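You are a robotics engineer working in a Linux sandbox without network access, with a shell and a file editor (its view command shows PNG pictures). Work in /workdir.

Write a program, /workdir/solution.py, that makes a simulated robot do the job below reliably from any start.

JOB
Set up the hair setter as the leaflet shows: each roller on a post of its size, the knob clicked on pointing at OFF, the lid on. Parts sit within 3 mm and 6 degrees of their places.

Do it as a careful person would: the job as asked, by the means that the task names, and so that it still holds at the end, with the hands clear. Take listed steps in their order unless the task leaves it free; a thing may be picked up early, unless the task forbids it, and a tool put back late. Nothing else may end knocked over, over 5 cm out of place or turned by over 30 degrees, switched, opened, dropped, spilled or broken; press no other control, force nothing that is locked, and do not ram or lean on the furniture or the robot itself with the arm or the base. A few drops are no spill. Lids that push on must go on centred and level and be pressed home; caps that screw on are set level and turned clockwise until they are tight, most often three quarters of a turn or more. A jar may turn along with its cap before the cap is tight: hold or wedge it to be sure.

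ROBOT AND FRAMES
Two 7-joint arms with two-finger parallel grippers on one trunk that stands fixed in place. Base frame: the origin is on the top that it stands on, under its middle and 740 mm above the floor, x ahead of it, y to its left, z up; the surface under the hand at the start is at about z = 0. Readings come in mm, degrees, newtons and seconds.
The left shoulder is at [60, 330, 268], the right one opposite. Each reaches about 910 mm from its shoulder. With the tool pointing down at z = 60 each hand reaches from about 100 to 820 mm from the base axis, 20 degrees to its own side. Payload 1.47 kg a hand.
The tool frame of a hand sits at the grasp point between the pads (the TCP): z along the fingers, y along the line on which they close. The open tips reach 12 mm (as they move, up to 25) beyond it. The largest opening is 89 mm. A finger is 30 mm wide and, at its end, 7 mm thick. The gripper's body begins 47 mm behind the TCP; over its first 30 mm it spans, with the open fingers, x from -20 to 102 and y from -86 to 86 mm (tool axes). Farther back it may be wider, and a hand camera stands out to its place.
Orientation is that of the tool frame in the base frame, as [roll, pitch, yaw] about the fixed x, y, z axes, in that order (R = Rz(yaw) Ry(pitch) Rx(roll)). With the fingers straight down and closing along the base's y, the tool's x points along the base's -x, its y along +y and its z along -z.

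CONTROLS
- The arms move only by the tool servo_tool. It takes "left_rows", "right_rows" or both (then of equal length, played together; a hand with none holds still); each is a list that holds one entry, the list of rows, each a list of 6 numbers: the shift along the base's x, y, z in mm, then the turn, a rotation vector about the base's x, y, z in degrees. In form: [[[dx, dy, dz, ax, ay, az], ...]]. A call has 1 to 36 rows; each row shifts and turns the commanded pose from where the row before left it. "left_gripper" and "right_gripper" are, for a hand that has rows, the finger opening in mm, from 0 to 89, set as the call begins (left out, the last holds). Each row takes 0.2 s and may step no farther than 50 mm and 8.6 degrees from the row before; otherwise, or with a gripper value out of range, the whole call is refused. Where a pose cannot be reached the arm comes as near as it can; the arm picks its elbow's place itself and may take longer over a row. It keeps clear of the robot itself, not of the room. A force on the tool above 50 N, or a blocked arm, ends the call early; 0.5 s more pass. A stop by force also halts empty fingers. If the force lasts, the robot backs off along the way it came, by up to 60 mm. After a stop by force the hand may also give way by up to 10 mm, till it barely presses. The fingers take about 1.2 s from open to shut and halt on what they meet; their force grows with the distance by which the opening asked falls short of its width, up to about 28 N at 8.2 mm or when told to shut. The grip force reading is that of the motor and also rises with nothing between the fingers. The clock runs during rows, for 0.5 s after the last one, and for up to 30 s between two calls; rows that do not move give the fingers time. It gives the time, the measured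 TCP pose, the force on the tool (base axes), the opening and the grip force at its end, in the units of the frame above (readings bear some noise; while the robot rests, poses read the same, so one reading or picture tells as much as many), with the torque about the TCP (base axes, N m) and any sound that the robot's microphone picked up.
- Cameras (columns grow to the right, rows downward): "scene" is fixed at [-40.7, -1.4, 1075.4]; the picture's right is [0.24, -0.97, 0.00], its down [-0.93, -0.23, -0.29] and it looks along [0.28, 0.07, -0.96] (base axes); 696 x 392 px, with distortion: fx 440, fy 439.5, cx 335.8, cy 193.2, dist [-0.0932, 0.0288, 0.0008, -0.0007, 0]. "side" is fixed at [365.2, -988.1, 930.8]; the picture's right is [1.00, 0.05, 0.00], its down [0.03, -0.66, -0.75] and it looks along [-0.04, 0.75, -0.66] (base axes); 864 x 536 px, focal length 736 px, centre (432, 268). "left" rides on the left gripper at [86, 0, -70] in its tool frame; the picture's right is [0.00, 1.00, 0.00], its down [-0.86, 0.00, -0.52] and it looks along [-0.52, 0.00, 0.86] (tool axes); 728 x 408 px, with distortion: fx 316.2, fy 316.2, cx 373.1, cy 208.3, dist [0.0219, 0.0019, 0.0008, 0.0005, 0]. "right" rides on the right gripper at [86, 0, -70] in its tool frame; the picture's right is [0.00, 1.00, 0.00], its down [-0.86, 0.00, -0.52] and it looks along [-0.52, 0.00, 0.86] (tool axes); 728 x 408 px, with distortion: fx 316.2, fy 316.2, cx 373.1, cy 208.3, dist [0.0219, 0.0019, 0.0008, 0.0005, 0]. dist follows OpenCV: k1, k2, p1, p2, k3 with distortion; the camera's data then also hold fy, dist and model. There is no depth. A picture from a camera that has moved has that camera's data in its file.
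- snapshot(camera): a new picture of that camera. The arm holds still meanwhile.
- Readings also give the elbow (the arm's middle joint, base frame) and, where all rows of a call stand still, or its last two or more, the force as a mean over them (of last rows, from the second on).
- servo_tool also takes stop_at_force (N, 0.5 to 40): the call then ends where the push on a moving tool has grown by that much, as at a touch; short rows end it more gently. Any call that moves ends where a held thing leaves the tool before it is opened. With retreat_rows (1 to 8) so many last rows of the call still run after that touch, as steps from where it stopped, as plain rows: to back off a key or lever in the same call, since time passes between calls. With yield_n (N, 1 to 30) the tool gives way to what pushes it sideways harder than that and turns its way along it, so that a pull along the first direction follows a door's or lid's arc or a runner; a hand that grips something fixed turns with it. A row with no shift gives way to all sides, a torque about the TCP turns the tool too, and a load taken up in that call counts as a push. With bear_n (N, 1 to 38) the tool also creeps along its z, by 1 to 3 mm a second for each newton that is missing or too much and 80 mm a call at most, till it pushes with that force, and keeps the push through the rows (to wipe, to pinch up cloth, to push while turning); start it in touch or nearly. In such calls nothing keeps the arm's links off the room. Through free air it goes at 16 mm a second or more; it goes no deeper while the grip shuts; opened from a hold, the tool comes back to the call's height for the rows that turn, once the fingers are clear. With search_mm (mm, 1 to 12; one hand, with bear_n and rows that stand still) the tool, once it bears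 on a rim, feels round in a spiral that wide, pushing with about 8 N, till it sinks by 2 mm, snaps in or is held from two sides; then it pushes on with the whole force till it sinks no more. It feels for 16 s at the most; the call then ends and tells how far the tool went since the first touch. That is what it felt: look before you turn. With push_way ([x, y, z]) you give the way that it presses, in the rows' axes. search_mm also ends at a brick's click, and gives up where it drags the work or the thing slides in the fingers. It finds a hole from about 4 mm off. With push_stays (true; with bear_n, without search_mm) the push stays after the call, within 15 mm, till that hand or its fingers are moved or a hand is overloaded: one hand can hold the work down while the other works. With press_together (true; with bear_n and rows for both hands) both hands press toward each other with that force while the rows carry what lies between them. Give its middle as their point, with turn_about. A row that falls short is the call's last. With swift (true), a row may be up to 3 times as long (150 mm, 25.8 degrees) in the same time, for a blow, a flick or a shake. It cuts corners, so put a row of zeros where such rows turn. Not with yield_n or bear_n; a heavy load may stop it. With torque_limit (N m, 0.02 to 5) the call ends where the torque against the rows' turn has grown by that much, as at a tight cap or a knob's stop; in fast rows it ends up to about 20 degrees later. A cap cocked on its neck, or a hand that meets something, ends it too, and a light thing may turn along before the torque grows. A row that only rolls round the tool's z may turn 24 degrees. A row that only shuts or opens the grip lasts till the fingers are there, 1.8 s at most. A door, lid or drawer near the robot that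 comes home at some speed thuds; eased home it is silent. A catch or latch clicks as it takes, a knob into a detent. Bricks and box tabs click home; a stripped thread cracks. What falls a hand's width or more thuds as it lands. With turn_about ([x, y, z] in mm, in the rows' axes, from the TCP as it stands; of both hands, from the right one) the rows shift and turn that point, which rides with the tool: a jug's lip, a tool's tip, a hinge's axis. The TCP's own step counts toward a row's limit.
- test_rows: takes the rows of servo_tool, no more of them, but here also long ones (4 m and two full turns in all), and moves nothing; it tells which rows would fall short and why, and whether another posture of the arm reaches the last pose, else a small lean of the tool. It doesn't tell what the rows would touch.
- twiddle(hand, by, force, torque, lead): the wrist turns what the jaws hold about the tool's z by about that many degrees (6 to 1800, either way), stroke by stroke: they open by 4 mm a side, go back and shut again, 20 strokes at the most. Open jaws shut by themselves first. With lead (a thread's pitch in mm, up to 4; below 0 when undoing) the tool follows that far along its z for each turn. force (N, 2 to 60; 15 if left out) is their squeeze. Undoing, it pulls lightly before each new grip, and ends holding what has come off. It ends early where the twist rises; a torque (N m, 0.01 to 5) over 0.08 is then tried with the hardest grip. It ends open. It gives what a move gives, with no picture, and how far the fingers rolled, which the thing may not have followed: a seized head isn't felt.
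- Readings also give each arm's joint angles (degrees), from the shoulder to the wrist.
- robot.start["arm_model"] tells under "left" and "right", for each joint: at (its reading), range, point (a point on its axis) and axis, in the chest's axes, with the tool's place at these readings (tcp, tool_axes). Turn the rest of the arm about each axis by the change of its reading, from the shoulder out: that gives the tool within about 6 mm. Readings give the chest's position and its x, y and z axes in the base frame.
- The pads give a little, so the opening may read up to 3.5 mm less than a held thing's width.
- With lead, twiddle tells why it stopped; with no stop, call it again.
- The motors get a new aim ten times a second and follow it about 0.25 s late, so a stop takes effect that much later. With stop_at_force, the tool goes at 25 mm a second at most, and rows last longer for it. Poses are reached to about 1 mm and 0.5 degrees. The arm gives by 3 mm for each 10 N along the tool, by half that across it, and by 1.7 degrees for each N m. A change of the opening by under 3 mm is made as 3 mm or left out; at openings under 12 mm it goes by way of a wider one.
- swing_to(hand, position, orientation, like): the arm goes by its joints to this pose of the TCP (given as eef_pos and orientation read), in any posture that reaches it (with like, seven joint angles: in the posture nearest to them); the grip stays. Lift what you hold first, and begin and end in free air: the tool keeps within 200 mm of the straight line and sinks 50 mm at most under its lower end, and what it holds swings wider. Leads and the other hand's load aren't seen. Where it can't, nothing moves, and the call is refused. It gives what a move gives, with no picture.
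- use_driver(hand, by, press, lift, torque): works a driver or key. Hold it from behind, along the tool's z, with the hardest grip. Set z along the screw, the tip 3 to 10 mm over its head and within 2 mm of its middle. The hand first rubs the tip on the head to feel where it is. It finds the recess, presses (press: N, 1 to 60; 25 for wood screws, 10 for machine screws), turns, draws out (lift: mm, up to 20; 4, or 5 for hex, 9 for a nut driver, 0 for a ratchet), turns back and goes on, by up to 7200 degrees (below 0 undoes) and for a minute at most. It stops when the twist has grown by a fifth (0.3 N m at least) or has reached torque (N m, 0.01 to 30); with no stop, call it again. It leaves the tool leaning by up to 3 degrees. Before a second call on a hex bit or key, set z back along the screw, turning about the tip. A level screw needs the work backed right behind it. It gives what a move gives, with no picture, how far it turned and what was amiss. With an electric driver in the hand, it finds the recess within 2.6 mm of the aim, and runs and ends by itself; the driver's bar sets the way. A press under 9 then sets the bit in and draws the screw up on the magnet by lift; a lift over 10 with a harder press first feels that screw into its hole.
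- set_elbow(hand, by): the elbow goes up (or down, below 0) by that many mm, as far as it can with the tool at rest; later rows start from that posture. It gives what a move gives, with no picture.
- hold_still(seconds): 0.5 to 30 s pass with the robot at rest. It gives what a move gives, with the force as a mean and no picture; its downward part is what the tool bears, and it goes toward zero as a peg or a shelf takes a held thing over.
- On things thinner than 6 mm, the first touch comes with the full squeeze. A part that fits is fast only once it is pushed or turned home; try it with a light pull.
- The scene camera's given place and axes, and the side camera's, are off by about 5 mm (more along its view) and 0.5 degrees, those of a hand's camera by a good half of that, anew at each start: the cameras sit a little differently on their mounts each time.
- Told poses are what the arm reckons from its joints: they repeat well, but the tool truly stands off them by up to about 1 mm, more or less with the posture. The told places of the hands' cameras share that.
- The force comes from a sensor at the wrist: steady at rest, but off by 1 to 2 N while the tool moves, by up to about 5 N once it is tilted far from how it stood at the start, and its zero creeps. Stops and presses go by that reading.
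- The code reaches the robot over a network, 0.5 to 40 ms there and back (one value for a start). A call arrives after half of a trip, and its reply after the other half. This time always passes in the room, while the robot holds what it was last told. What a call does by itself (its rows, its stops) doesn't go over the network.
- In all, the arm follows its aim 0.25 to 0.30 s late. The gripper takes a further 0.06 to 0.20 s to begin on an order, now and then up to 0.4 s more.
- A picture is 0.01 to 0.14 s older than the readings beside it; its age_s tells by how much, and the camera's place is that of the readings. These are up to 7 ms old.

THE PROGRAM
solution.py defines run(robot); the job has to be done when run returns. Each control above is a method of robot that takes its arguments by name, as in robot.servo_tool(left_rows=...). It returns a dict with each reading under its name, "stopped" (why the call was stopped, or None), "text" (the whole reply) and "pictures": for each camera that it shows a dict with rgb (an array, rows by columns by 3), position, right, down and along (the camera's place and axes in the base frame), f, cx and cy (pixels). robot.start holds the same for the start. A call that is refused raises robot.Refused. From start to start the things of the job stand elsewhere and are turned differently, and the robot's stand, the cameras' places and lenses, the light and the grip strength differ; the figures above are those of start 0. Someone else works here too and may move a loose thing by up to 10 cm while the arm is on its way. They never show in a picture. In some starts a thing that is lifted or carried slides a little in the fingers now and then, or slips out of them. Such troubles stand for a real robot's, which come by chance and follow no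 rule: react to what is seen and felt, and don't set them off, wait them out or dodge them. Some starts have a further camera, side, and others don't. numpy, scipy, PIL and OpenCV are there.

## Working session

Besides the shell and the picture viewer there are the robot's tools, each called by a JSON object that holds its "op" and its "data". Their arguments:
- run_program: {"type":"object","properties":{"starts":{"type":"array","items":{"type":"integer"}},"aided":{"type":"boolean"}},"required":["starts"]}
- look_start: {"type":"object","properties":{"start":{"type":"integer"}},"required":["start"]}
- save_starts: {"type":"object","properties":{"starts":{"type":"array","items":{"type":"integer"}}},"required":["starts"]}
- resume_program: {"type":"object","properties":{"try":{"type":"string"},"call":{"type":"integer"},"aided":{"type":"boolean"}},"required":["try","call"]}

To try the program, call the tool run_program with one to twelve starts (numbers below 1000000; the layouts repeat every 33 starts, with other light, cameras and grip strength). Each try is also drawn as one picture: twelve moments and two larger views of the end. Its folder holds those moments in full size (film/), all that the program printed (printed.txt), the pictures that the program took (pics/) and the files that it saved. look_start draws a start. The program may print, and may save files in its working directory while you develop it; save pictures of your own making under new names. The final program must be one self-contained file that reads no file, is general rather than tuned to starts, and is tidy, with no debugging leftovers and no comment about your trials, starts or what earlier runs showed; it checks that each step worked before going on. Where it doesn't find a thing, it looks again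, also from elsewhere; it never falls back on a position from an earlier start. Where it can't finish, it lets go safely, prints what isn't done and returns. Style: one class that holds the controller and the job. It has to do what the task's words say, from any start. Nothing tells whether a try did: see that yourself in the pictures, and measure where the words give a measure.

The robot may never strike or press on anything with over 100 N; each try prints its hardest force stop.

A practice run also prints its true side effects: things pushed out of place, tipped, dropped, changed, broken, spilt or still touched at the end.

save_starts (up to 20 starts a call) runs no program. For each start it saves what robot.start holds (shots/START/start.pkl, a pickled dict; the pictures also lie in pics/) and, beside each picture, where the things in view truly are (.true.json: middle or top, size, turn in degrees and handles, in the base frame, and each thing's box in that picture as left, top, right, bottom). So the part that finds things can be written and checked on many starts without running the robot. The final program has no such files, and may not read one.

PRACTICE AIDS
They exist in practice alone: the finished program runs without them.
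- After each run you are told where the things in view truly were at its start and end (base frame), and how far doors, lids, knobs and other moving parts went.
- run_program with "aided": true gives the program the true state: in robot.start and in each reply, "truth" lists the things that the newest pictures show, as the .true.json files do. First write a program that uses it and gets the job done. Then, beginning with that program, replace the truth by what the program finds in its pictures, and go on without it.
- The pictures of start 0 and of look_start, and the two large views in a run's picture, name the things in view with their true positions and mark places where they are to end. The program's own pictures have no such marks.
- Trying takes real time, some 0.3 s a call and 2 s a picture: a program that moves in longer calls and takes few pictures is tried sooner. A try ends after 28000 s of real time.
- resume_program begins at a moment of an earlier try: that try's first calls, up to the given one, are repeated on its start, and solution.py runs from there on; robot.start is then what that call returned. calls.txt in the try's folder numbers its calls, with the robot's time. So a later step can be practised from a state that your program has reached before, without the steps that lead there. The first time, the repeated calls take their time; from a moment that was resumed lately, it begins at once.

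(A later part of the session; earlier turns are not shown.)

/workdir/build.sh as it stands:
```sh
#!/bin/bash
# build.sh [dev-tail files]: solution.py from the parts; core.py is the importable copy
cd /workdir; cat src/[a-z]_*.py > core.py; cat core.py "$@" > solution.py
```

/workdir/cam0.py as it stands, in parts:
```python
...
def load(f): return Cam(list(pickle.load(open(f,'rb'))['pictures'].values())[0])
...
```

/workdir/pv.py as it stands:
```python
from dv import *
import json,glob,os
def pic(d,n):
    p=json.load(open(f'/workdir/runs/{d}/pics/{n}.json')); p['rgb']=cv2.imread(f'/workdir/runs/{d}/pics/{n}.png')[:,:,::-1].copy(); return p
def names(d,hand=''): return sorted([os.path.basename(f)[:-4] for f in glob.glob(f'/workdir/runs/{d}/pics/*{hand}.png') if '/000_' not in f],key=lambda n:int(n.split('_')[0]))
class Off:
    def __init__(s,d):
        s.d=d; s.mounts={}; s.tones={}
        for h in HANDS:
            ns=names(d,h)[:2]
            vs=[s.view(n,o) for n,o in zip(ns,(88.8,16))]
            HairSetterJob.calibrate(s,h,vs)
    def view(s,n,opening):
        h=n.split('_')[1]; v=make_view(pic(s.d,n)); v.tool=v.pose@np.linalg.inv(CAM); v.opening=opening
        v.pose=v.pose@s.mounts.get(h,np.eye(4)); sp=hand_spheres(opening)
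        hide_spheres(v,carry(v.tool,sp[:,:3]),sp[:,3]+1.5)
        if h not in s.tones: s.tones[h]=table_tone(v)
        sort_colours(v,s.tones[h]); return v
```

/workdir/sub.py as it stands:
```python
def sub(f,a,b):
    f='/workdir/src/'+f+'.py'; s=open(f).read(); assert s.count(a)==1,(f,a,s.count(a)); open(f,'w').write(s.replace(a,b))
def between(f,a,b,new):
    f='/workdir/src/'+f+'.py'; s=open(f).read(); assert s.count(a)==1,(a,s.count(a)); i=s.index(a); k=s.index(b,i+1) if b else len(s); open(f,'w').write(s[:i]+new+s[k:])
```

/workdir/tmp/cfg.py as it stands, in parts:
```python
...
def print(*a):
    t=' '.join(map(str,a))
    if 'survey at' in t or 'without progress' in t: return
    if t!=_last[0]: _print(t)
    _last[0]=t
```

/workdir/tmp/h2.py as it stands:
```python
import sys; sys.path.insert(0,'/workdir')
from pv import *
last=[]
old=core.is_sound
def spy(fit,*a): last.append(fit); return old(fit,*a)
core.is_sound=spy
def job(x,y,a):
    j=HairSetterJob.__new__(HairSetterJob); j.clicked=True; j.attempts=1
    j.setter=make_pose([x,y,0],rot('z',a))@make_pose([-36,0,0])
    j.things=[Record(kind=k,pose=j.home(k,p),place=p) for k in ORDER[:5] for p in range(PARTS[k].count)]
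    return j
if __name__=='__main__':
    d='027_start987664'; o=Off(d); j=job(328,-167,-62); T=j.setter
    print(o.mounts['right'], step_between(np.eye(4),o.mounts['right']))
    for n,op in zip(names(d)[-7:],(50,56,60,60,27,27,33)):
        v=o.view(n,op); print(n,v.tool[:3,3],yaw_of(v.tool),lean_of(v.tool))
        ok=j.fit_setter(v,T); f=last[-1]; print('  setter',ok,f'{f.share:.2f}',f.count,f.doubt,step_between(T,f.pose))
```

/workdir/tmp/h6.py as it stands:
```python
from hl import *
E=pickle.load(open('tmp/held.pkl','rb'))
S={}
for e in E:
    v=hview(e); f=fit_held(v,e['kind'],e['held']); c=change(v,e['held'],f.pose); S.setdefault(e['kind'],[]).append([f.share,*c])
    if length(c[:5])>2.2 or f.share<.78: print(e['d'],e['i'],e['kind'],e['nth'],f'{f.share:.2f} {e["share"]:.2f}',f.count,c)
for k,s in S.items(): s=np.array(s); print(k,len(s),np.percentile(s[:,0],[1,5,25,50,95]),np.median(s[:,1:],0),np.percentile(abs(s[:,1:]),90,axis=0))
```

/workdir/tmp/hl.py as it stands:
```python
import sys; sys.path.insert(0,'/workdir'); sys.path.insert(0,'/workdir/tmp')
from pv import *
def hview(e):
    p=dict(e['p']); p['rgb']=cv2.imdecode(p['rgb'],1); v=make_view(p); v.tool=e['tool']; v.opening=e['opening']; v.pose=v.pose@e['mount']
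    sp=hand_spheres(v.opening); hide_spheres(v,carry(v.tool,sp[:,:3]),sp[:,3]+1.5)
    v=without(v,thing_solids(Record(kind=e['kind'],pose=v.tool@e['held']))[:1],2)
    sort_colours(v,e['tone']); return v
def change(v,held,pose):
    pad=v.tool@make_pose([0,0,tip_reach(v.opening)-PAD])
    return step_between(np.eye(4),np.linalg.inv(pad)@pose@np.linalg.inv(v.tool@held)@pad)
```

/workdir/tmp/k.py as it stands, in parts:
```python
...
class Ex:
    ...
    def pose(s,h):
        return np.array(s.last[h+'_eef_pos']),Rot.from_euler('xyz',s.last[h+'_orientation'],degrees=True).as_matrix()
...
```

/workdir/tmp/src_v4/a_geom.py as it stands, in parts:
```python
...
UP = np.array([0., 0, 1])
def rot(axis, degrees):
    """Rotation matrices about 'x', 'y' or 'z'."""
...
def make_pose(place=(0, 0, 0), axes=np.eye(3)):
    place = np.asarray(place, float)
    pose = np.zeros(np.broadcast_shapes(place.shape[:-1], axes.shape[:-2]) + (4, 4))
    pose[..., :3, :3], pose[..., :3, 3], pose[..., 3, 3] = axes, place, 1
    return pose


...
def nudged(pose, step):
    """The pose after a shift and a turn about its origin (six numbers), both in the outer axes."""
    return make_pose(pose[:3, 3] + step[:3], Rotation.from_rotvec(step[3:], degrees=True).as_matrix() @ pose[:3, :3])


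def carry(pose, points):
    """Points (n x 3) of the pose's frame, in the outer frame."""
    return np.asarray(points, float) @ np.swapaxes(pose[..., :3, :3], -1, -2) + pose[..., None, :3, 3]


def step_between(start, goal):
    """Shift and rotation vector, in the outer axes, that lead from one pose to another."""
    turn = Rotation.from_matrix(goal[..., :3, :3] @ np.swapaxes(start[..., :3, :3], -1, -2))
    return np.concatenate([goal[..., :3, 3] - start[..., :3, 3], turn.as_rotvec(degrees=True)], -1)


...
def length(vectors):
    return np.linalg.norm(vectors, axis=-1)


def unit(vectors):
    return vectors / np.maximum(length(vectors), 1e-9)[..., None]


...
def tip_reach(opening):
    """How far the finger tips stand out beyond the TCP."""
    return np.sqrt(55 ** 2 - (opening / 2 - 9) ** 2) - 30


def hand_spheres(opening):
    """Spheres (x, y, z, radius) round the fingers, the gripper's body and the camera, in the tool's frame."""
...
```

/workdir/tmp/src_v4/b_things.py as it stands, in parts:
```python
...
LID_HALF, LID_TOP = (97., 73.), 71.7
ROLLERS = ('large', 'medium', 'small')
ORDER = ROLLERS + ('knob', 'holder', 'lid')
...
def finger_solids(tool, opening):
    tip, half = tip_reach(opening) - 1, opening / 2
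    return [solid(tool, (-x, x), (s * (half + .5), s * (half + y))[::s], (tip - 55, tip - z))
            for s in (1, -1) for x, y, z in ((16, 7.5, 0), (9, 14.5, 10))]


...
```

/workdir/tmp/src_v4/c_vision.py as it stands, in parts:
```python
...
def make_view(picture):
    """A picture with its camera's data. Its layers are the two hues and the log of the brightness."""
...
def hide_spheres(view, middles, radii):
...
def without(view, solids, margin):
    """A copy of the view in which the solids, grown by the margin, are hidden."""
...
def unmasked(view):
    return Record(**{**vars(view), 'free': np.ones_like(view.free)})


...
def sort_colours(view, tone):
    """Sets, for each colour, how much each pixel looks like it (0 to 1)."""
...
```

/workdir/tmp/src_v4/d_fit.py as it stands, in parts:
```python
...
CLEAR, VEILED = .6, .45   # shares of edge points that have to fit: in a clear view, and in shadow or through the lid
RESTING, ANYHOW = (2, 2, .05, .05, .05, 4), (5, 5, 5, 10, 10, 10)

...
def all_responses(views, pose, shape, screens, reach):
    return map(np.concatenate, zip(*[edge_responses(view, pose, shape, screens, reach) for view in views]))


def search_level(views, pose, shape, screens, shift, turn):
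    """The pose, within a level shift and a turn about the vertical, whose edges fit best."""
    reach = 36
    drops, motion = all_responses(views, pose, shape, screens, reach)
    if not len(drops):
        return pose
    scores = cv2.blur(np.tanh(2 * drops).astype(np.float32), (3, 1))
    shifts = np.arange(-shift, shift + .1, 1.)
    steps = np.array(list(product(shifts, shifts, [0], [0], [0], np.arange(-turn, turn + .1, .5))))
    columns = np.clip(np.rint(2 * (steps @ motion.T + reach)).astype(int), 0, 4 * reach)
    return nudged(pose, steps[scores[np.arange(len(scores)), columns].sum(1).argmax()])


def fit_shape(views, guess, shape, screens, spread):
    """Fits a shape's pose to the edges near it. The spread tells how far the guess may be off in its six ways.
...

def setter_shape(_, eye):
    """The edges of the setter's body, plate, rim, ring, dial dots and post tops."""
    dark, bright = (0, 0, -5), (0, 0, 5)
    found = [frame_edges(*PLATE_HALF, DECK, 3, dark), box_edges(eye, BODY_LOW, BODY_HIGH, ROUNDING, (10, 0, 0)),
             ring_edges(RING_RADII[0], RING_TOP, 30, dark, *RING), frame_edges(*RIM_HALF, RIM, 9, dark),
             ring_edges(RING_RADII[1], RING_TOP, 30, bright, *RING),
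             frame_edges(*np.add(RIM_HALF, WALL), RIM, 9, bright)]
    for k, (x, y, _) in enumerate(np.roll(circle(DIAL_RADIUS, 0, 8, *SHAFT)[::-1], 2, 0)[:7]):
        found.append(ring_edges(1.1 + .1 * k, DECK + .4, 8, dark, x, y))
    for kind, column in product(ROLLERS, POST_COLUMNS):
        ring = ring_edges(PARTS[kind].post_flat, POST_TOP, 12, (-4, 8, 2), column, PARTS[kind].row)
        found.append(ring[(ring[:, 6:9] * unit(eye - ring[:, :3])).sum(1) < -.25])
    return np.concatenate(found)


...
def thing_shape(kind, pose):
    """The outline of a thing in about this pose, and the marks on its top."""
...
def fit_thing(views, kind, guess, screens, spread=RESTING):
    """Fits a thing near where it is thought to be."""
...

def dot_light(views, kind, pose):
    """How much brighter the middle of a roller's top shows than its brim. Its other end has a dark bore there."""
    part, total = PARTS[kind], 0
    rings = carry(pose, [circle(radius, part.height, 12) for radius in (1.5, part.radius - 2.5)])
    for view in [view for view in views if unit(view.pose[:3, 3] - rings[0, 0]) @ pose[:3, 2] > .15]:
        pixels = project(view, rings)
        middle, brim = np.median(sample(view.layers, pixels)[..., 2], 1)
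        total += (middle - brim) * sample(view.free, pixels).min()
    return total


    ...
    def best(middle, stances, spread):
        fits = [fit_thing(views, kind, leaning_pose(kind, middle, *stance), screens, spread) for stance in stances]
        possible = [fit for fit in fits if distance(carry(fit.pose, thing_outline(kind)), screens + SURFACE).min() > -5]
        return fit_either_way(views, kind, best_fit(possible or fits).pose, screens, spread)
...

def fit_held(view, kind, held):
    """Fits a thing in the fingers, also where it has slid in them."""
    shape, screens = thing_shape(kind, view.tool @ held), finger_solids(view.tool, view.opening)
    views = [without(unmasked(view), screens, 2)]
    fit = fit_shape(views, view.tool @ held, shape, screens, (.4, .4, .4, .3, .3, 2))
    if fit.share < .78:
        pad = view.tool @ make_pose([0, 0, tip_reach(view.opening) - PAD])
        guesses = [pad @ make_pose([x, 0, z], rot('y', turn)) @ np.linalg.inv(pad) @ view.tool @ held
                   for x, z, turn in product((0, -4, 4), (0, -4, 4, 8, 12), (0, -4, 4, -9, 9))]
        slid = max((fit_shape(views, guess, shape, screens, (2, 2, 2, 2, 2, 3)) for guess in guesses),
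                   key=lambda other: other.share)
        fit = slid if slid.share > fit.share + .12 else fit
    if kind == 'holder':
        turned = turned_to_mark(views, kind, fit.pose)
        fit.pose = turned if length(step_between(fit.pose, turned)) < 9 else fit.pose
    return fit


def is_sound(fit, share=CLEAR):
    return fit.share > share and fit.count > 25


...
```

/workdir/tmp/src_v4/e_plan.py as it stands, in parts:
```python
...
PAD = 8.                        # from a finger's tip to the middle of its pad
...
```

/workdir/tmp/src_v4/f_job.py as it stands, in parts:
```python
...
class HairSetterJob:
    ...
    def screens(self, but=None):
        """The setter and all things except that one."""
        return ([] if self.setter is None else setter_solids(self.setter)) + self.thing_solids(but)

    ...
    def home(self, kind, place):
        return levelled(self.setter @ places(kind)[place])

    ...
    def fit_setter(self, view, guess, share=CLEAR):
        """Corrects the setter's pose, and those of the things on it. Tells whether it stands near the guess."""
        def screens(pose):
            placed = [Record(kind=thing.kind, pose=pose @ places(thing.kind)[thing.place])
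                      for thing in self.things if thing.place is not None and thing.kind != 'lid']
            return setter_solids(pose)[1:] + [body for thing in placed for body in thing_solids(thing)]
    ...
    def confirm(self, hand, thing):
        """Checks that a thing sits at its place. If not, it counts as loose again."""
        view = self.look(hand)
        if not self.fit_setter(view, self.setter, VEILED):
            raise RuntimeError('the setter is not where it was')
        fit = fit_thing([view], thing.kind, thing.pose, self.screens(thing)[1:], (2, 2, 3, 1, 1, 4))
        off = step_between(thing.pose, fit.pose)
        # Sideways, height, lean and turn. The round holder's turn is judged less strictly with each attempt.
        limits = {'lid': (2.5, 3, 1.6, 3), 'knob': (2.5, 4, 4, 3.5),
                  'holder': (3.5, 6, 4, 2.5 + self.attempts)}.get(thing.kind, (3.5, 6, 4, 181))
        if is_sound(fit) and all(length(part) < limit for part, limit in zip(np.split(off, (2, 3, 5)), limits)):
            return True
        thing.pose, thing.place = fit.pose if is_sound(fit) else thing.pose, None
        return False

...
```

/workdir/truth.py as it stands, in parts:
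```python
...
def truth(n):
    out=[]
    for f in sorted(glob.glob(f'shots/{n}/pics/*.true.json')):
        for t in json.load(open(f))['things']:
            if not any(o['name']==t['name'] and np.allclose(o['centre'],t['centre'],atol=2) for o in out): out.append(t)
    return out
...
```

```bash
cd /workdir; OMP_NUM_THREADS=1 python tmp/h6.py
```

```text
018_start103 60 large 0 0.89 0.89 73 [ 1.8   0.22 -1.88  0.18 -0.99 -0.01]
018_start103 105 large 0 0.69 0.67 57 [-0.24 -0.46 -0.18  0.02 -0.18 -0.03]
018_start103 181 large 0 0.74 0.74 62 [-0.09 -0.19 -0.02  0.08 -0.05  0.01]
018_start111 198 large 0 0.69 0.71 40 [-0.04 -0.85 -0.05 -0.13 -0.01  0.06]
018_start113 109 large 0 0.72 0.73 60 [-0.2  -0.11 -0.04 -0.14 -0.01 -0.03]
018_start113 142 large 0 0.69 0.69 57 [ 0.12  0.14  0.04 -0.03 -0.01 -0.  ]
018_start113 147 large 1 0.77 0.76 64 [ 0.06  0.19  0.04 -0.07 -0.09  0.02]
018_start113 394 large 1 0.76 0.82 65 [0.   0.7  0.02 0.03 0.2  0.18]
018_start113 428 medium 0 0.77 0.77 57 [ 0.31 -0.52  0.04 -0.06 -0.01  0.  ]
018_start113 887 knob 0 0.89 0.81 48 [ 0.42  0.11 -2.21 -0.14 -1.31 -1.09]
018_start114 156 large 0 0.95 0.94 82 [-0.72  0.2   3.42  0.05 -0.1   0.03]
018_start114 161 large 1 0.94 0.90 81 [-0.99  0.21  3.7   0.09 -0.22  0.04]
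018_start114 312 medium 0 0.77 0.77 58 [-0.28 -0.04 -0.17  0.17 -0.18 -0.05]
018_start119 152 large 0 0.70 0.71 57 [ 0.46  0.51  0.42  0.2  -0.03  0.06]
018_start119 240 medium 0 0.72 0.69 53 [ 0.54  0.11  0.2   0.02 -0.07 -0.  ]
018_start119 318 medium 0 0.77 0.79 55 [ 0.51 -0.53  0.36 -0.03  0.14  0.01]
018_start119 323 medium 1 0.77 0.80 55 [ 0.43 -0.51  0.37 -0.01  0.08 -0.03]
019_start103 635 medium 0 0.83 0.83 43 [-3.24 -1.01  3.97  0.02  8.46 -0.04]
019_start103 640 medium 1 0.66 0.78 33 [ 0.29 -0.93  0.03 -0.41 -0.03 -0.22]
019_start149 145 large 0 0.88 0.85 76 [-1.36 -0.37  2.17 -0.01  0.67 -0.  ]
019_start150 142 large 0 0.73 0.82 60 [ 0.3  -0.44  0.61 -0.1  -0.6  -0.09]
019_start150 147 large 1 0.77 0.87 63 [ 0.23 -0.45  0.66 -0.13 -0.61  0.16]
019_start150 184 large 0 0.67 0.67 58 [-0.23 -0.22 -0.1  -0.03  0.03  0.  ]
019_start150 189 large 1 0.72 0.72 62 [-0.25 -0.21 -0.1  -0.07  0.01 -0.  ]
019_start150 337 medium 0 0.76 0.78 58 [ 0.1  -0.09 -0.07  0.01  0.25 -0.03]
019_start150 342 medium 1 0.76 0.78 58 [ 0.11 -0.06 -0.05  0.01  0.21  0.01]
019_start151 67 large 1 0.77 0.76 66 [0.53 0.32 0.09 0.24 0.05 0.01]
019_start153 97 large 0 0.72 0.72 59 [ 0.4  -0.11  0.16 -0.11 -0.19 -0.01]
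019_start153 102 large 1 0.76 0.76 62 [ 0.4  -0.15  0.18 -0.06 -0.16 -0.04]
019_start153 149 large 1 0.77 0.76 66 [ 0.01 -0.11 -0.08 -0.07 -0.14  0.01]
019_start155 171 large 0 0.72 0.62 42 [-0.11  1.37 -0.75  1.05  1.7  -0.59]
019_start156 145 large 0 0.97 0.97 84 [ 0.21 -0.27  4.28  0.13  0.77  0.06]
019_start156 150 large 1 0.94 0.93 82 [ 0.53 -0.27  3.93  0.12  0.67  0.01]
019_start157 193 large 1 0.77 0.77 64 [0.37 0.09 0.13 0.01 0.13 0.01]
019_start157 493 knob 0 0.97 0.97 30 [ 2.93  0.52 -4.12 -0.09  4.61  0.03]
019_start157 498 knob 1 0.87 0.83 27 [ 3.   -1.02 -3.98 -0.08  3.9   0.05]
019_start157 506 knob 2 0.97 1.00 32 [-2.86  0.31  0.46  0.61  4.5  -0.37]
019_start158 62 large 0 0.94 0.94 84 [-0.12 -0.17  4.71  0.47 -0.46  0.08]
019_start158 67 large 1 0.93 0.92 83 [ 0.31 -0.18  4.23  0.57 -0.57 -0.01]
019_start158 298 large 0 0.78 0.81 66 [-0.39  0.75 -0.15  0.2   0.12 -0.12]
019_start158 303 large 1 0.75 0.74 64 [-0.31  0.77 -0.19  0.21  0.11 -0.03]
019_start158 378 medium 0 0.90 0.90 72 [-1.08  0.17  7.26 -0.06  1.12 -0.  ]
019_start158 383 medium 1 0.91 0.88 72 [-0.99  0.19  7.2  -0.28  1.03 -0.02]
019_start159 260 medium 0 0.78 0.76 56 [ 0.46 -0.64  0.15 -0.29  0.09  0.02]
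019_start160 194 large 0 0.89 0.89 86 [ 0.67 -0.23 17.03  0.49  0.92 -0.06]
019_start160 199 large 1 0.89 0.87 87 [ 0.62 -0.24 17.11  0.4   0.41 -0.03]
019_start162 173 large 0 0.77 0.83 66 [-0.21 -0.18  0.11  0.02  0.11 -0.04]
019_start162 212 medium 0 0.78 0.78 59 [-0.5  -0.77  0.13 -0.12  0.14  0.03]
019_start162 541 lid 0 0.97 0.97 137 [ 0.93  0.1   1.05 -1.51  2.23  0.21]
019_start162 546 lid 1 0.94 0.99 131 [ 1.    0.28  1.22 -1.46  1.93  0.26]
020_start133 529 holder 0 0.75 0.75 70 [-0.09 -0.03 -0.12  0.01 -0.07 -0.  ]
020_start136 794 lid 0 0.98 0.98 131 [ 0.14 -0.18  4.73  0.53 -0.03 -2.05]
020_start136 799 lid 1 0.98 0.99 131 [ 0.1  -0.06  4.72  0.64 -0.02 -2.04]
020_start138 142 large 0 0.76 0.75 65 [ 0.46  0.01 -0.14  0.16  0.02 -0.03]
020_start138 147 large 1 0.68 0.69 58 [ 0.52  0.01 -0.14  0.09  0.11 -0.04]
020_start138 181 large 0 0.71 0.71 60 [ 0.55 -0.17 -0.15 -0.15 -0.02  0.03]
020_start138 294 medium 0 0.68 0.66 50 [ 0.08 -0.2  -0.21  0.08  0.08 -0.03]
020_start138 299 medium 1 0.74 0.76 55 [ 0.07 -0.23 -0.18  0.07  0.09 -0.01]
020_start141 93 large 0 0.71 0.71 60 [-0.12 -0.16 -0.16 -0.14 -0.08  0.01]
020_start141 134 large 0 0.74 0.72 60 [ 0.25 -0.12 -0.05 -0.07 -0.1  -0.  ]
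020_start141 324 medium 1 0.74 0.78 54 [ 0.16 -0.56  0.01 -0.43  0.17 -0.08]
020_start148 364 medium 1 0.72 0.76 53 [ 0.07 -0.2  -0.31 -0.13  0.22 -0.04]
020_start148 570 holder 0 1.00 1.00 98 [ 0.01 -0.4   6.78 -0.24  0.51 -1.01]
020_start148 575 holder 1 1.00 0.99 99 [ 0.01 -0.4   6.77 -0.12  0.48  0.03]
020_start152 195 large 0 0.88 0.88 52 [ 0.38  0.63  1.67  0.02 -3.32 -0.01]
020_start152 200 large 1 0.98 0.91 59 [-2.84  0.5   2.47 -0.07  3.19  0.07]
020_start152 241 medium 0 0.69 0.68 52 [ 0.29  0.16  0.08  0.14 -0.11 -0.  ]
020_start152 540 small 0 0.85 0.83 56 [-2.24 -1.22 -1.86 -0.02  0.83 -0.01]
020_start152 545 small 1 0.86 0.86 57 [-2.33 -1.21 -1.85 -0.04  0.76 -0.02]
020_start152 675 lid 0 0.89 0.83 104 [-0.45  0.62  1.99 -0.37  0.42  1.9 ]
020_start152 680 lid 1 0.96 0.94 112 [-0.57  0.26  2.09 -0.63  0.52  1.69]
020_start154 56 large 0 0.75 0.76 65 [-0.22 -0.25 -0.01  0.16  0.2   0.05]
020_start154 136 large 0 0.74 0.69 63 [-0.18  0.75 -0.06  0.45  0.05  0.02]
020_start161 58 large 0 0.75 0.75 63 [ 0.03 -0.2  -0.02  0.13 -0.13 -0.04]
020_start161 105 large 0 0.76 0.77 65 [ 0.38 -0.16  0.13  0.11 -0.06 -0.01]
020_start163 64 large 0 0.76 0.77 63 [ 0.52  0.28  0.19  0.14 -0.18  0.03]
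020_start163 111 large 0 0.73 0.73 61 [ 0.53 -0.15  0.31  0.21 -0.28 -0.  ]
020_start163 201 large 1 0.76 0.76 67 [ 0.05 -0.03  0.09  0.09  0.17  0.03]
020_start164 140 large 0 0.76 0.73 63 [-0.15 -0.31  0.12 -0.03 -0.16 -0.  ]
large 240 [0.69 0.73 0.82 0.86 0.94] [ 0.03 -0.09  0.02  0.02 -0.01 -0.  ] [0.63 0.67 0.66 0.22 0.28 0.06]
medium 238 [0.7  0.77 0.85 0.88 0.95] [ 0.14 -0.11  0.05 -0.02  0.09 -0.  ] [0.59 0.7  0.33 0.26 0.28 0.08]
small 238 [0.82 0.83 0.86 0.88 0.96] [ 0.02 -0.    0.1   0.01  0.07 -0.  ] [0.5  0.63 0.36 0.32 0.27 0.06]
knob 71 [0.83 0.86 0.92 0.98 1.  ] [-0.08 -0.13 -0.02  0.    0.03 -0.03] [0.58 0.49 0.43 0.2  0.18 2.62]
holder 60 [0.78 0.89 0.98 1.   1.  ] [-0.17 -0.07  0.17 -0.01 -0.01  0.  ] [0.64 0.54 0.43 0.54 0.2  2.  ]
lid 60 [0.88 0.89 0.93 0.95 0.99] [-0.01 -0.05  0.22 -0.04 -0.02 -0.01] [0.6  0.41 0.75 0.28 0.25 0.26]
```

```bash
cd /workdir; cat > tmp/mk_lid.py <<'E'
from hl import *
E=pickle.load(open('tmp/held.pkl','rb'))
lid=[e for e in E if e['kind']=='lid' and e['nth']<2]
d='027_start987664'; o=Off(d); ns=names(d)[-5:]
vs=[o.view(n,op) for n,op in zip(ns,(42,42,26.5,26.5,34))]
g=make_pose([*vs[1].tool[:2,3],0],rot('z',-66))
for v in vs[:2]: g=fit_thing([v],'lid',g,[]).pose
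tool=vs[1].tool.copy(); tool[:2,3]=g[:2,3]; tool[2,3]-=35
for n,v in zip(ns[2:4],vs[2:4]):
    p=pic(d,n); p['rgb']=cv2.imencode('.png',p['rgb'])[1]
    pad=v.tool@make_pose([0,0,tip_reach(26.5)-PAD]); held=np.linalg.inv(tool)@g
    ref=pad@nudged(np.eye(4),np.array([.1,-.48,3.7,3.9,-.2,-2.6]))@np.linalg.inv(pad)@v.tool@held
    lid.append(dict(d=d,i=n,p=p,tool=v.tool,mount=o.mounts['right'],tone=o.tones['right'],opening=26.5,kind='lid',held=held,ref=ref,nth=0))
pickle.dump(lid,open('tmp/lid.pkl','wb'))
pickle.dump([e for k,e in enumerate(E) if e['kind']!='lid' and (k%7==0 or e['kind'] not in ROLLERS and k%3==0)],open('tmp/rest.pkl','wb'))
E
OMP_NUM_THREADS=1 python tmp/mk_lid.py
cat > tmp/h7.py <<'E'
from hl import *
import time
E=pickle.load(open('tmp/'+sys.argv[1]+'.pkl','rb')); rng=np.random.default_rng(1); R=[]; t0=time.time()
for e in E:
    v=hview(e); kind=e['kind']; sc=finger_solids(v.tool,v.opening)
    ref=fit_shape([without(unmasked(v),sc,2)],e['ref'],thing_shape(kind,e['ref']),sc,(.4,.4,.4,.3,.3,2))
    pad=v.tool@make_pose([0,0,tip_reach(v.opening)-PAD])
    for k in range(int(sys.argv[2])):
        s=np.r_[rng.normal(0,.8),0,rng.uniform(1,8),unit(rng.normal(size=3))*rng.uniform(1,7)]
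        if kind!='lid': s[3]=0
        held=np.linalg.inv(v.tool)@pad@np.linalg.inv(nudged(np.eye(4),s))@np.linalg.inv(pad)@ref.pose
        if e['d'].endswith('987664') and k==0: held=e['held']
        f=fit_held(v,kind,held); err=step_between(ref.pose,f.pose if is_sound(f) else v.tool@held)
        if kind in ROLLERS: err[5]=0
        bad=length(err[:2])>(1.8 if kind=='lid' else 2.5) or abs(err[2])>2.5 or length(err[3:])>(1.3 if kind=='lid' else 3.5); R.append((kind,bad))
        if bad and len(sys.argv)>3: print(e['d'],e['i'],kind,s,f'{ref.share:.2f} {f.share:.2f}',err)
for k in ORDER:
    b=[x for a,x in R if a==k]
    if b: print(k,sum(b),'of',len(b))
print('s each',(time.time()-t0)/len(R))
E
export OMP_NUM_THREADS=1; python tmp/h7.py lid 2 & python tmp/h7.py rest 1; wait
```

```text
large 3 of 35
medium 3 of 33
small 2 of 35
knob 6 of 31
holder 5 of 33
s each 0.7511882139537149
lid 39 of 124
s each 1.2416599854346244
```

```bash
cd /workdir; cat > tmp/e1.py <<'E'
import sys; sys.path.insert(0,'/workdir')
from sub import *
sub('d_fit','''def search_level(views, pose, shape, screens, shift, turn):
    """The pose, within a level shift and a turn about the vertical, whose edges fit best."""
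    reach = 36
    drops, motion = all_responses(views, pose, shape, screens, reach)
    if not len(drops):
        return pose
    scores = cv2.blur(np.tanh(2 * drops).astype(np.float32), (3, 1))
    shifts = np.arange(-shift, shift + .1, 1.)
    steps = np.array(list(product(shifts, shifts, [0], [0], [0], np.arange(-turn, turn + .1, .5))))
    columns = np.clip(np.rint(2 * (steps @ motion.T + reach)).astype(int), 0, 4 * reach)
    return nudged(pose, steps[scores[np.arange(len(scores)), columns].sum(1).argmax()])
''','''def search(views, pose, shape, screens, steps, count, blur):
    """Of the poses that the steps lead to, so many whose edges fit best. The blur is in half pixels."""
    reach = 36
    drops, motion = all_responses(views, pose, shape, screens, reach)
    if not len(drops):
        return [pose]
    scores = cv2.blur(np.tanh(2 * drops).astype(np.float32), (blur, 1))
    columns = np.clip(np.rint(2 * (steps @ motion.T + reach)).astype(int), 0, 4 * reach)
    return [nudged(pose, step) for step in steps[np.argsort(-scores[np.arange(len(scores)), columns].sum(1))[:count]]]


def search_level(views, pose, shape, screens, shift, turn):
    """The pose, within a level shift and a turn about the vertical, whose edges fit best."""
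    shifts = np.arange(-shift, shift + .1, 1.)
    steps = np.array(list(product(shifts, shifts, [0], [0], [0], np.arange(-turn, turn + .1, .5))))
    return search(views, pose, shape, screens, steps, 1, 3)[0]
''')
sub('d_fit','''def setter_shape(_, eye):''','''def fit_swivelled(views, fit, shape, screens, height):
    """Seeks a better fit among poses that are shifted a little, and turned anyhow about the axis at that height."""
    fits = [fit]
    for steps in np.random.default_rng(0).normal(0, SW_SIG, (SW_ROUNDS, SW_N, 6)):
        steps[:, :3] += np.cross(height * fit.pose[:3, 2], np.radians(steps[:, 3:]))
        fits += [fit_shape(views, guess, shape, screens, SLID)
                 for guess in search(views, fit.pose, shape, screens, steps, SW_K, SW_BLUR)]
        fit = max(fits, key=lambda other: other.share)
    return fit


def setter_shape(_, eye):''')
sub('d_fit','''RESTING, ANYHOW = (2, 2, .05, .05, .05, 4), (5, 5, 5, 10, 10, 10)''','''RESTING, SLID, ANYHOW = (2, 2, .05, .05, .05, 4), (2, 2, 2, 2, 2, 3), (5, 5, 5, 10, 10, 10)
import os; SW_SIG,SW_ROUNDS,SW_N,SW_K,SW_BLUR=eval(os.environ.get('SW','(1,1,3,2.5,2.5,2.5),4,30000,12,7'))''')
sub('d_fit','''        slid = max((fit_shape(views, guess, shape, screens, (2, 2, 2, 2, 2, 3)) for guess in guesses),
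                   key=lambda other: other.share)
        fit = slid if slid.share > fit.share + .12 else fit
''','''        slid = max((fit_shape(views, guess, shape, screens, SLID) for guess in guesses), key=lambda other: other.share)
        fit = slid if slid.share > fit.share + .12 else fit
    if kind == 'lid':
        slid = fit_swivelled(views, fit, shape, screens, 85)
        fit = slid if slid.share > fit.share + .06 else fit
''')
E
python tmp/e1.py; ./build.sh; export OMP_NUM_THREADS=1; python tmp/h7.py lid 2 v > tmp/o1.txt & SW="(1,1,3,2.5,2.5,2.5),4,30000,12,13" python tmp/h7.py lid 2 v >tmp/o2.txt; wait; cat tmp/o1.txt tmp/o2.txt
```

```text
020_start154 588 lid [-0.26  0.    4.48  6.84 -0.8  -1.22] 0.96 0.77 [ 4.14  3.15 -2.85  3.8  -1.15 -0.09]
lid 1 of 124
s each 2.1922951071493086
018_start111 835 lid [-0.55  0.    2.82 -5.46 -0.57  0.55] 0.97 0.81 [ 3.55 -5.77 -3.88 -4.34  0.95  0.07]
lid 1 of 124
s each 2.1961126865879184
```

```bash
cd /workdir; export OMP_NUM_THREADS=1; (SW="(1,1,3,2.5,2.5,2.5),6,30000,10,9" python tmp/h7.py lid 3 v > tmp/o1.txt) & (python tmp/h7.py rest 2 v >tmp/o2.txt); wait; cat tmp/o1.txt tmp/o2.txt
```

```text
019_start151 565 lid [-0.63  0.    2.22  1.86 -0.01 -3.53] 0.86 0.79 [ 2.54 -2.82 -1.3  -2.1  -2.59 -1.42]
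019_start156 577 lid [ 0.06  0.    5.97  3.91 -2.29  1.45] 0.89 0.77 [ 4.55  3.35 -3.56  1.72  0.02 -0.09]
019_start158 691 lid [ 1.12  0.    7.61 -4.86 -3.16 -1.38] 0.91 0.70 [-4.29  2.66  7.53  7.9  -8.32  6.89]
lid 3 of 186
s each 2.3996782918130197
018_start103 979 small [0.53 0.   4.7  0.   0.62 0.4 ] 0.98 0.87 [-0.69 -0.77  2.73  1.12 -0.97  0.  ]
018_start103 1227 holder [-0.4   0.    1.57  0.    2.49 -0.05] 1.00 0.95 [ 0.3   0.11  0.27  1.05 -2.45 -3.13]
018_start111 769 holder [ 0.68  0.    1.9   0.   -3.12  2.05] 1.00 0.84 [ 0.73 -0.79  0.56 -2.24 -2.1   1.94]
018_start113 928 knob [-0.19  0.    3.16  0.    4.89  4.64] 0.98 1.00 [-0.68  0.46 -0.53  0.91  2.81  3.7 ]
018_start119 194 large [-0.23  0.    5.34  0.    1.58  4.63] 0.88 0.90 [ 0.33 -2.32  0.9  -4.2  -0.62  0.  ]
018_start119 715 holder [-0.63  0.    2.22  0.   -0.01 -3.53] 1.00 1.00 [-0.24  0.4   0.79  0.08  0.56  3.52]
019_start103 858 knob [-1.36  0.    5.52  0.   -2.18  1.87] 0.86 0.88 [-0.19 -0.02  0.77 -1.23 -2.77  1.95]
019_start103 858 knob [-0.44  0.    3.81  0.   -2.87  1.01] 0.86 0.82 [-2.18  0.33  2.05  0.9   2.47 -3.49]
019_start155 171 large [-1.15  0.    3.06  0.   -4.79 -0.53] 0.64 0.71 [-1.54 -0.69  0.75 -1.96  3.65  0.  ]
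019_start155 171 large [0.15 0.   4.38 0.   0.18 3.18] 0.64 0.66 [-2.36 -1.19  0.95 -3.85  6.69  0.  ]
019_start155 484 knob [ 0.37  0.    6.04  0.    3.6  -4.66] 1.00 1.00 [ 0.54  0.24  0.48  1.16 -0.96 -3.34]
019_start155 484 knob [-1.36  0.    3.23  0.   -0.56 -3.13] 1.00 0.84 [ 1.84  0.5   2.25  0.17 -0.5  -4.02]
019_start156 503 knob [-0.81  0.    3.43  0.    2.33 -1.9 ] 0.93 0.80 [ 0.24  0.69  2.96 -1.67  1.77 -0.62]
019_start156 548 holder [-0.22  0.    1.76  0.    4.24 -3.91] 0.98 0.86 [ 0.66 -0.4   0.22 -1.64 -3.87 -3.94]
019_start157 533 knob [ 0.92  0.    3.31  0.   -2.96 -0.66] 1.00 0.98 [ 0.24 -1.2   1.07 -2.66 -0.78  2.78]
019_start157 579 holder [ 1.24  0.    5.06  0.   -0.02 -0.24] 0.99 0.99 [-0.   -0.01 -0.02  0.01  0.06  6.7 ]
019_start157 579 holder [0.58 0.   4.81 0.   6.2  0.11] 0.99 0.99 [ 0.01 -0.01 -0.   -0.02  0.    6.11]
019_start158 614 knob [-0.26  0.    7.93  0.    2.31 -4.15] 0.80 0.83 [ 0.78 -2.35  4.54  5.46  1.27 -4.97]
019_start158 660 holder [-0.21  0.    6.42  0.   -1.65 -1.57] 0.97 0.98 [ 0.05 -0.04 -0.03 -0.11 -0.05  4.51]
019_start158 660 holder [ 0.07  0.    4.69  0.   -4.76  2.04] 0.97 0.99 [-0.09  0.18  0.08  0.03  0.01  4.95]
019_start159 591 small [ 1.81  0.    7.74  0.   -2.8   2.44] 0.85 0.92 [ 0.54 -1.22  2.69  1.64  0.79  0.  ]
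019_start159 669 holder [-0.23  0.    1.54  0.    1.51 -3.08] 1.00 0.90 [-0.19  0.2  -0.02  0.62  0.97 -4.74]
019_start160 522 small [-0.99  0.    4.23  0.    0.53  2.66] 0.88 0.81 [-0.62  1.45  2.78 -1.14 -0.49  0.  ]
019_start160 582 knob [-0.49  0.    4.81  0.    0.   -0.35] 0.98 0.80 [-2.11  0.52  2.96 -0.12 -0.29  3.78]
019_start160 632 holder [ 0.12  0.    7.67  0.   -1.27  3.97] 0.93 0.96 [-0.18 -0.92 -0.38 -0.91  0.04  3.43]
019_start160 632 holder [-1.14  0.    2.14  0.   -2.1  -0.85] 0.93 0.83 [ 0.88  2.71  0.96  2.12 -0.66 -0.55]
019_start162 516 holder [-0.27  0.    1.27  0.    5.79 -2.23] 0.99 0.79 [-0.91  0.74  0.12  3.43  4.72 -2.2 ]
020_start133 485 knob [ 0.52  0.    2.6   0.   -3.78 -5.01] 0.92 0.83 [-1.05  0.09  1.32 -0.71  3.71 -6.76]
020_start141 256 medium [-0.42  0.    4.95  0.    0.76 -2.19] 0.92 0.83 [-0.62 -1.25  3.14  1.4  -0.72  0.  ]
020_start141 481 knob [-0.17  0.    4.84  0.   -4.39  1.  ] 0.94 0.96 [-0.76  0.1   0.28  1.52  3.32 -2.33]
020_start154 479 small [-0.52  0.    3.61  0.   -2.75 -0.57] 1.00 0.79 [-0.3  -2.53  2.69 -1.77  0.16  0.  ]
020_start154 514 knob [-0.7   0.    2.35  0.   -1.21 -3.63] 0.85 0.81 [ 1.05 -0.12  1.76  0.79 -1.26 -3.45]
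020_start161 428 small [ 1.09  0.    2.24  0.    1.29 -2.35] 0.86 0.86 [-1.1   0.73  3.3  -1.41 -1.8   0.  ]
020_start161 540 holder [ 0.49  0.    6.92  0.   -3.68  4.93] 1.00 1.00 [-0.23  0.35  0.16  0.33  0.39  4.33]
020_start163 510 knob [-0.26  0.    3.31  0.   -4.06  0.08] 1.00 0.98 [-1.64  1.25  1.61  2.45  2.99  4.47]
020_start164 462 small [-1.04  0.    5.11  0.   -4.34  2.07] 0.91 0.95 [ 1.09 -0.03  0.25 -0.1  -4.36  0.  ]
022_start148 53 knob [ 0.99  0.    7.38  0.   -0.74 -3.03] 0.96 0.95 [ 0.04  0.58 -0.63  8.65 -1.09 -2.56]
022_start148 53 knob [ 0.77  0.    4.62  0.   -3.43  0.77] 0.96 0.95 [ 0.04 -0.47 -1.67  3.55 -1.17 -0.78]
large 3 of 70
medium 1 of 66
small 6 of 70
knob 15 of 62
holder 13 of 66
s each 0.6306298328730875
```

```bash
cd /workdir; cat truth.py | head -30; cat > tmp/e2.py <<'E'
import sys; sys.path.insert(0,'/workdir')
from sub import *
sub('d_fit','''
import os; SW_SIG,SW_ROUNDS,SW_N,SW_K,SW_BLUR=eval(os.environ.get('SW','(1,1,3,2.5,2.5,2.5),4,30000,12,7'))''','')
sub('d_fit','SW_SIG, (SW_ROUNDS, SW_N, 6)','(1, 1, 3, 2.5, 2.5, 2.5), (5, 30000, 6)')
sub('d_fit','SW_K, SW_BLUR','12, 9')
sub('f_job','''        fit = fit_thing([view], thing.kind, thing.pose, self.screens(thing)[1:], (2, 2, 3, 1, 1, 4))
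''','''        screens = self.screens(thing)[1:]
        fit = fit_thing([view], thing.kind, thing.pose, screens, (2, 2, 3, 1, 1, 4))
        if thing.kind == 'lid':
            fit = refit_lid([view], fit, screens)
''')
sub('d_fit','''    if kind == 'lid':
        slid = fit_swivelled(views, fit, shape, screens, 85)
        fit = slid if slid.share > fit.share + .06 else fit
''','''    if kind == 'lid':
        return refit_lid(views, fit, screens)
''')
s=open('/workdir/src/d_fit.py').read()
a=s.index('def fit_swivelled'); b=s.index('def setter_shape')
s=s[:a]+s[b:]
s=s.replace('''def fit_held(view, kind, held):''','''def refit_lid(views, fit, screens):
    """Seeks a clearly better fit among poses swivelled about the handle: the lid's inner lines mimic its outline."""
    best, shape = fit, thing_shape('lid', fit.pose)
    for steps in np.random.default_rng(0).normal(0, (1, 1, 3, 2.5, 2.5, 2.5), (5, 30000, 6)):
        steps[:, :3] += np.cross((LID_TOP + 13) * best.pose[:3, 2], np.radians(steps[:, 3:]))
        guesses = search(views, best.pose, shape, screens, steps, 12, 9)
        best = fullest_fit([best] + [fit_shape(views, guess, shape, screens, SLID) for guess in guesses])
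    return best if best.share > fit.share + .06 else fit


def fit_held(view, kind, held):''')
s=s.replace('''def dot_light(''','''def fullest_fit(fits):
    return max(fits, key=lambda fit: fit.share)


def dot_light(''')
s=s.replace('''max((fit_shape(views, guess, shape, screens, SLID) for guess in guesses), key=lambda other: other.share)''','''fullest_fit(fit_shape(views, guess, shape, screens, SLID) for guess in guesses)''')
open('/workdir/src/d_fit.py','w').write(s)
E
python tmp/e2.py; ./build.sh; ls shots | tr '\n' ' '; ls shots/7 shots/7/*
```

```text
import json,glob,pickle,numpy as np
def truth(n):
    out=[]
    for f in sorted(glob.glob(f'shots/{n}/pics/*.true.json')):
        for t in json.load(open(f))['things']:
            if not any(o['name']==t['name'] and np.allclose(o['centre'],t['centre'],atol=2) for o in out): out.append(t)
    return out
def start(n): return pickle.load(open(f'shots/{n}/start.pkl','rb'))
0 1 10 11 12 13 14 15 16 17 18 19 2 20 21 22 23 24 25 26 27 28 29 3 30 31 32 33 34 35 36 37 38 39 4 5 6 7 8 9 shots/7/start.pkl

shots/7:
pics
start.pkl

shots/7/pics:
000_left.json
000_left.png
000_left.true.json
000_right.json
000_right.png
000_right.true.json
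000_scene.json
000_scene.png
000_scene.true.json
000_side.json
000_side.png
000_side.true.json
```

```bash
cd /workdir; cat > tmp/mk_conf.py <<'E'
import sys; sys.path.insert(0,'/workdir/tmp')
from h2 import *
from truth import truth
out=[]
for d in sorted(os.path.basename(f) for f in glob.glob('runs/02[3-7]_*')):
    n=int(d.split('start')[1]); b=[t for t in truth(n%33) if 'base' in t['name']]
    if not b: print(d,'no base'); continue
    b=b[0]; o=Off(d); j=job(*b['centre'][:2],b['yaw']); nm=names(d)[-1]; v=o.view(nm,34); h=nm.split('_')[1]
    ok=j.fit_setter(v,j.setter,VEILED)
    print(d,ok,f'{last[-1].share:.2f}',v.tool[2,3].round(),end='; ',flush=True)
    if ok and v.tool[2,3]<300:
        p=pic(d,nm); p['rgb']=cv2.imencode('.png',p['rgb'])[1]
        out.append(dict(d=d,p=p,tool=v.tool,mount=o.mounts[h],tone=o.tones[h],setter=j.setter))
pickle.dump(out,open('tmp/conf.pkl','wb'))
E
OMP_NUM_THREADS=1 python tmp/mk_conf.py
cat > tmp/h8.py <<'E'
import sys; sys.path.insert(0,'/workdir/tmp')
from h2 import *
def cview(e):
    p=dict(e['p']); p['rgb']=cv2.imdecode(p['rgb'],1); v=make_view(p); v.tool=e['tool']; v.opening=34; v.pose=v.pose@e['mount']
    sp=hand_spheres(v.opening); hide_spheres(v,carry(v.tool,sp[:,:3]),sp[:,3]+1.5)
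    sort_colours(v,e['tone']); return v
rng=np.random.default_rng(0)
for e in pickle.load(open('tmp/conf.pkl','rb'))[int(sys.argv[1])::2]:
    v=cview(e); j=job(0,0,0); j.setter=e['setter']; th=Record(kind='lid',pose=j.home('lid',0),place=0); j.things.append(th); j.look=lambda h:v
    ok=j.confirm('left',th); f=last[-1]; H=j.home('lid',0); true=f.pose
    s=f"{e['d'][4:]} {ok} {f.share:.2f} {step_between(H,f.pose).round(1)}"
    # pretend that the lid rests on the rim: move the home instead
    for k in range(3):
        a=rng.choice([0,90,180,270]); half=LID_HALF[a%180>0]; out=rot('z',a)[:,0]; full=rng.random()<.4
        off=make_pose(out*rng.uniform(3,7)+rng.normal(0,1.5,3)*[1,1,0]+UP*(7 if full else 3.5),rot('z',a)@rot('y',-np.degrees(3.5/half)*(not full))@rot('z',rng.normal(0,1)-a))
        fake=true@np.linalg.inv(off); j.fit_setter=lambda *a:True; th.pose=fake; th.place=0
        ok=j.confirm('left',th); err=step_between(true,th.pose); s+=f' | {"MISSED" if ok else ""} {length(err[:3]):.1f} {length(err[3:]):.1f}'
    print(s,flush=True)
E
```

```text
023_start201 True 0.80 185.0; 023_start202 True 0.93 241.0; 023_start204 True 0.89 240.0; 023_start207 True 0.85 240.0; 023_start210 True 0.88 247.0; 023_start212 True 0.96 240.0; 023_start214 True 0.80 240.0; 023_start218 True 0.89 241.0; 023_start220 True 0.94 240.0; 023_start226 True 0.78 241.0; 023_start230 True 0.88 239.0; 023_start232 True 0.86 241.0; 024_start264 True 0.87 240.0; 024_start266 True 0.80 241.0; 024_start269 True 0.86 241.0; 024_start271 True 0.75 240.0; 024_start272 True 0.83 240.0; 024_start274 True 0.86 241.0; 024_start275 True 0.92 241.0; 024_start277 True 0.83 241.0; 024_start279 True 0.86 240.0; 024_start281 True 0.89 240.0; 024_start282 True 0.96 241.0; 024_start283 True 0.92 240.0; 025_start300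 True 0.95 241.0; 025_start304 True 0.82 240.0; 025_start318 True 0.82 240.0; 025_start320 True 0.85 241.0; 025_start321 True 0.95 240.0; 025_start322 True 0.93 240.0; 025_start323 True 0.89 240.0; 025_start324 True 0.83 237.0; 025_start325 True 0.91 241.0; 025_start326 True 0.90 240.0; 025_start327 True 0.91 241.0; 025_start328 True 0.86 240.0; 026_start325 True 0.93 241.0; 026_start358 True 0.78 241.0; 027_start1001 True 0.79 241.0; 027_start123462 True 0.82 241.0; 027_start12358 True 0.95 240.0; 027_start23456 True 0.91 241.0; 027_start2351 True 0.87 241.0; 027_start314180 True 0.84 240.0; 027_start40404 True 0.90 241.0; 027_start500002 True 0.89 240.0; 027_start5083 True 0.84 241.0; 027_start77777 True 0.86 241.0; 027_start7919 True 0.90 240.0; 027_start987664 True 0.86 240.0; 
```

```bash
cd /workdir; export OMP_NUM_THREADS=1; python tmp/h8.py 0 > tmp/o1.txt & python tmp/h8.py 1 > tmp/o2.txt; wait; cat tmp/o1.txt tmp/o2.txt
```

```text
Traceback (most recent call last):
  File "/workdir/tmp/h8.py", line 14, in <module>
    a=rng.choice([0,90,180,270]); half=LID_HALF[a%180>0]; out=rot('z',a)[:,0]; full=rng.random()<.4
                                       ~~~~~~~~^^^^^^^^^
TypeError: tuple indices must be integers or slices, not numpy.bool
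Traceback (most recent call last):
  File "/workdir/tmp/h8.py", line 14, in <module>
    a=rng.choice([0,90,180,270]); half=LID_HALF[a%180>0]; out=rot('z',a)[:,0]; full=rng.random()<.4
                                       ~~~~~~~~^^^^^^^^^
TypeError: tuple indices must be integers or slices, not numpy.bool
```

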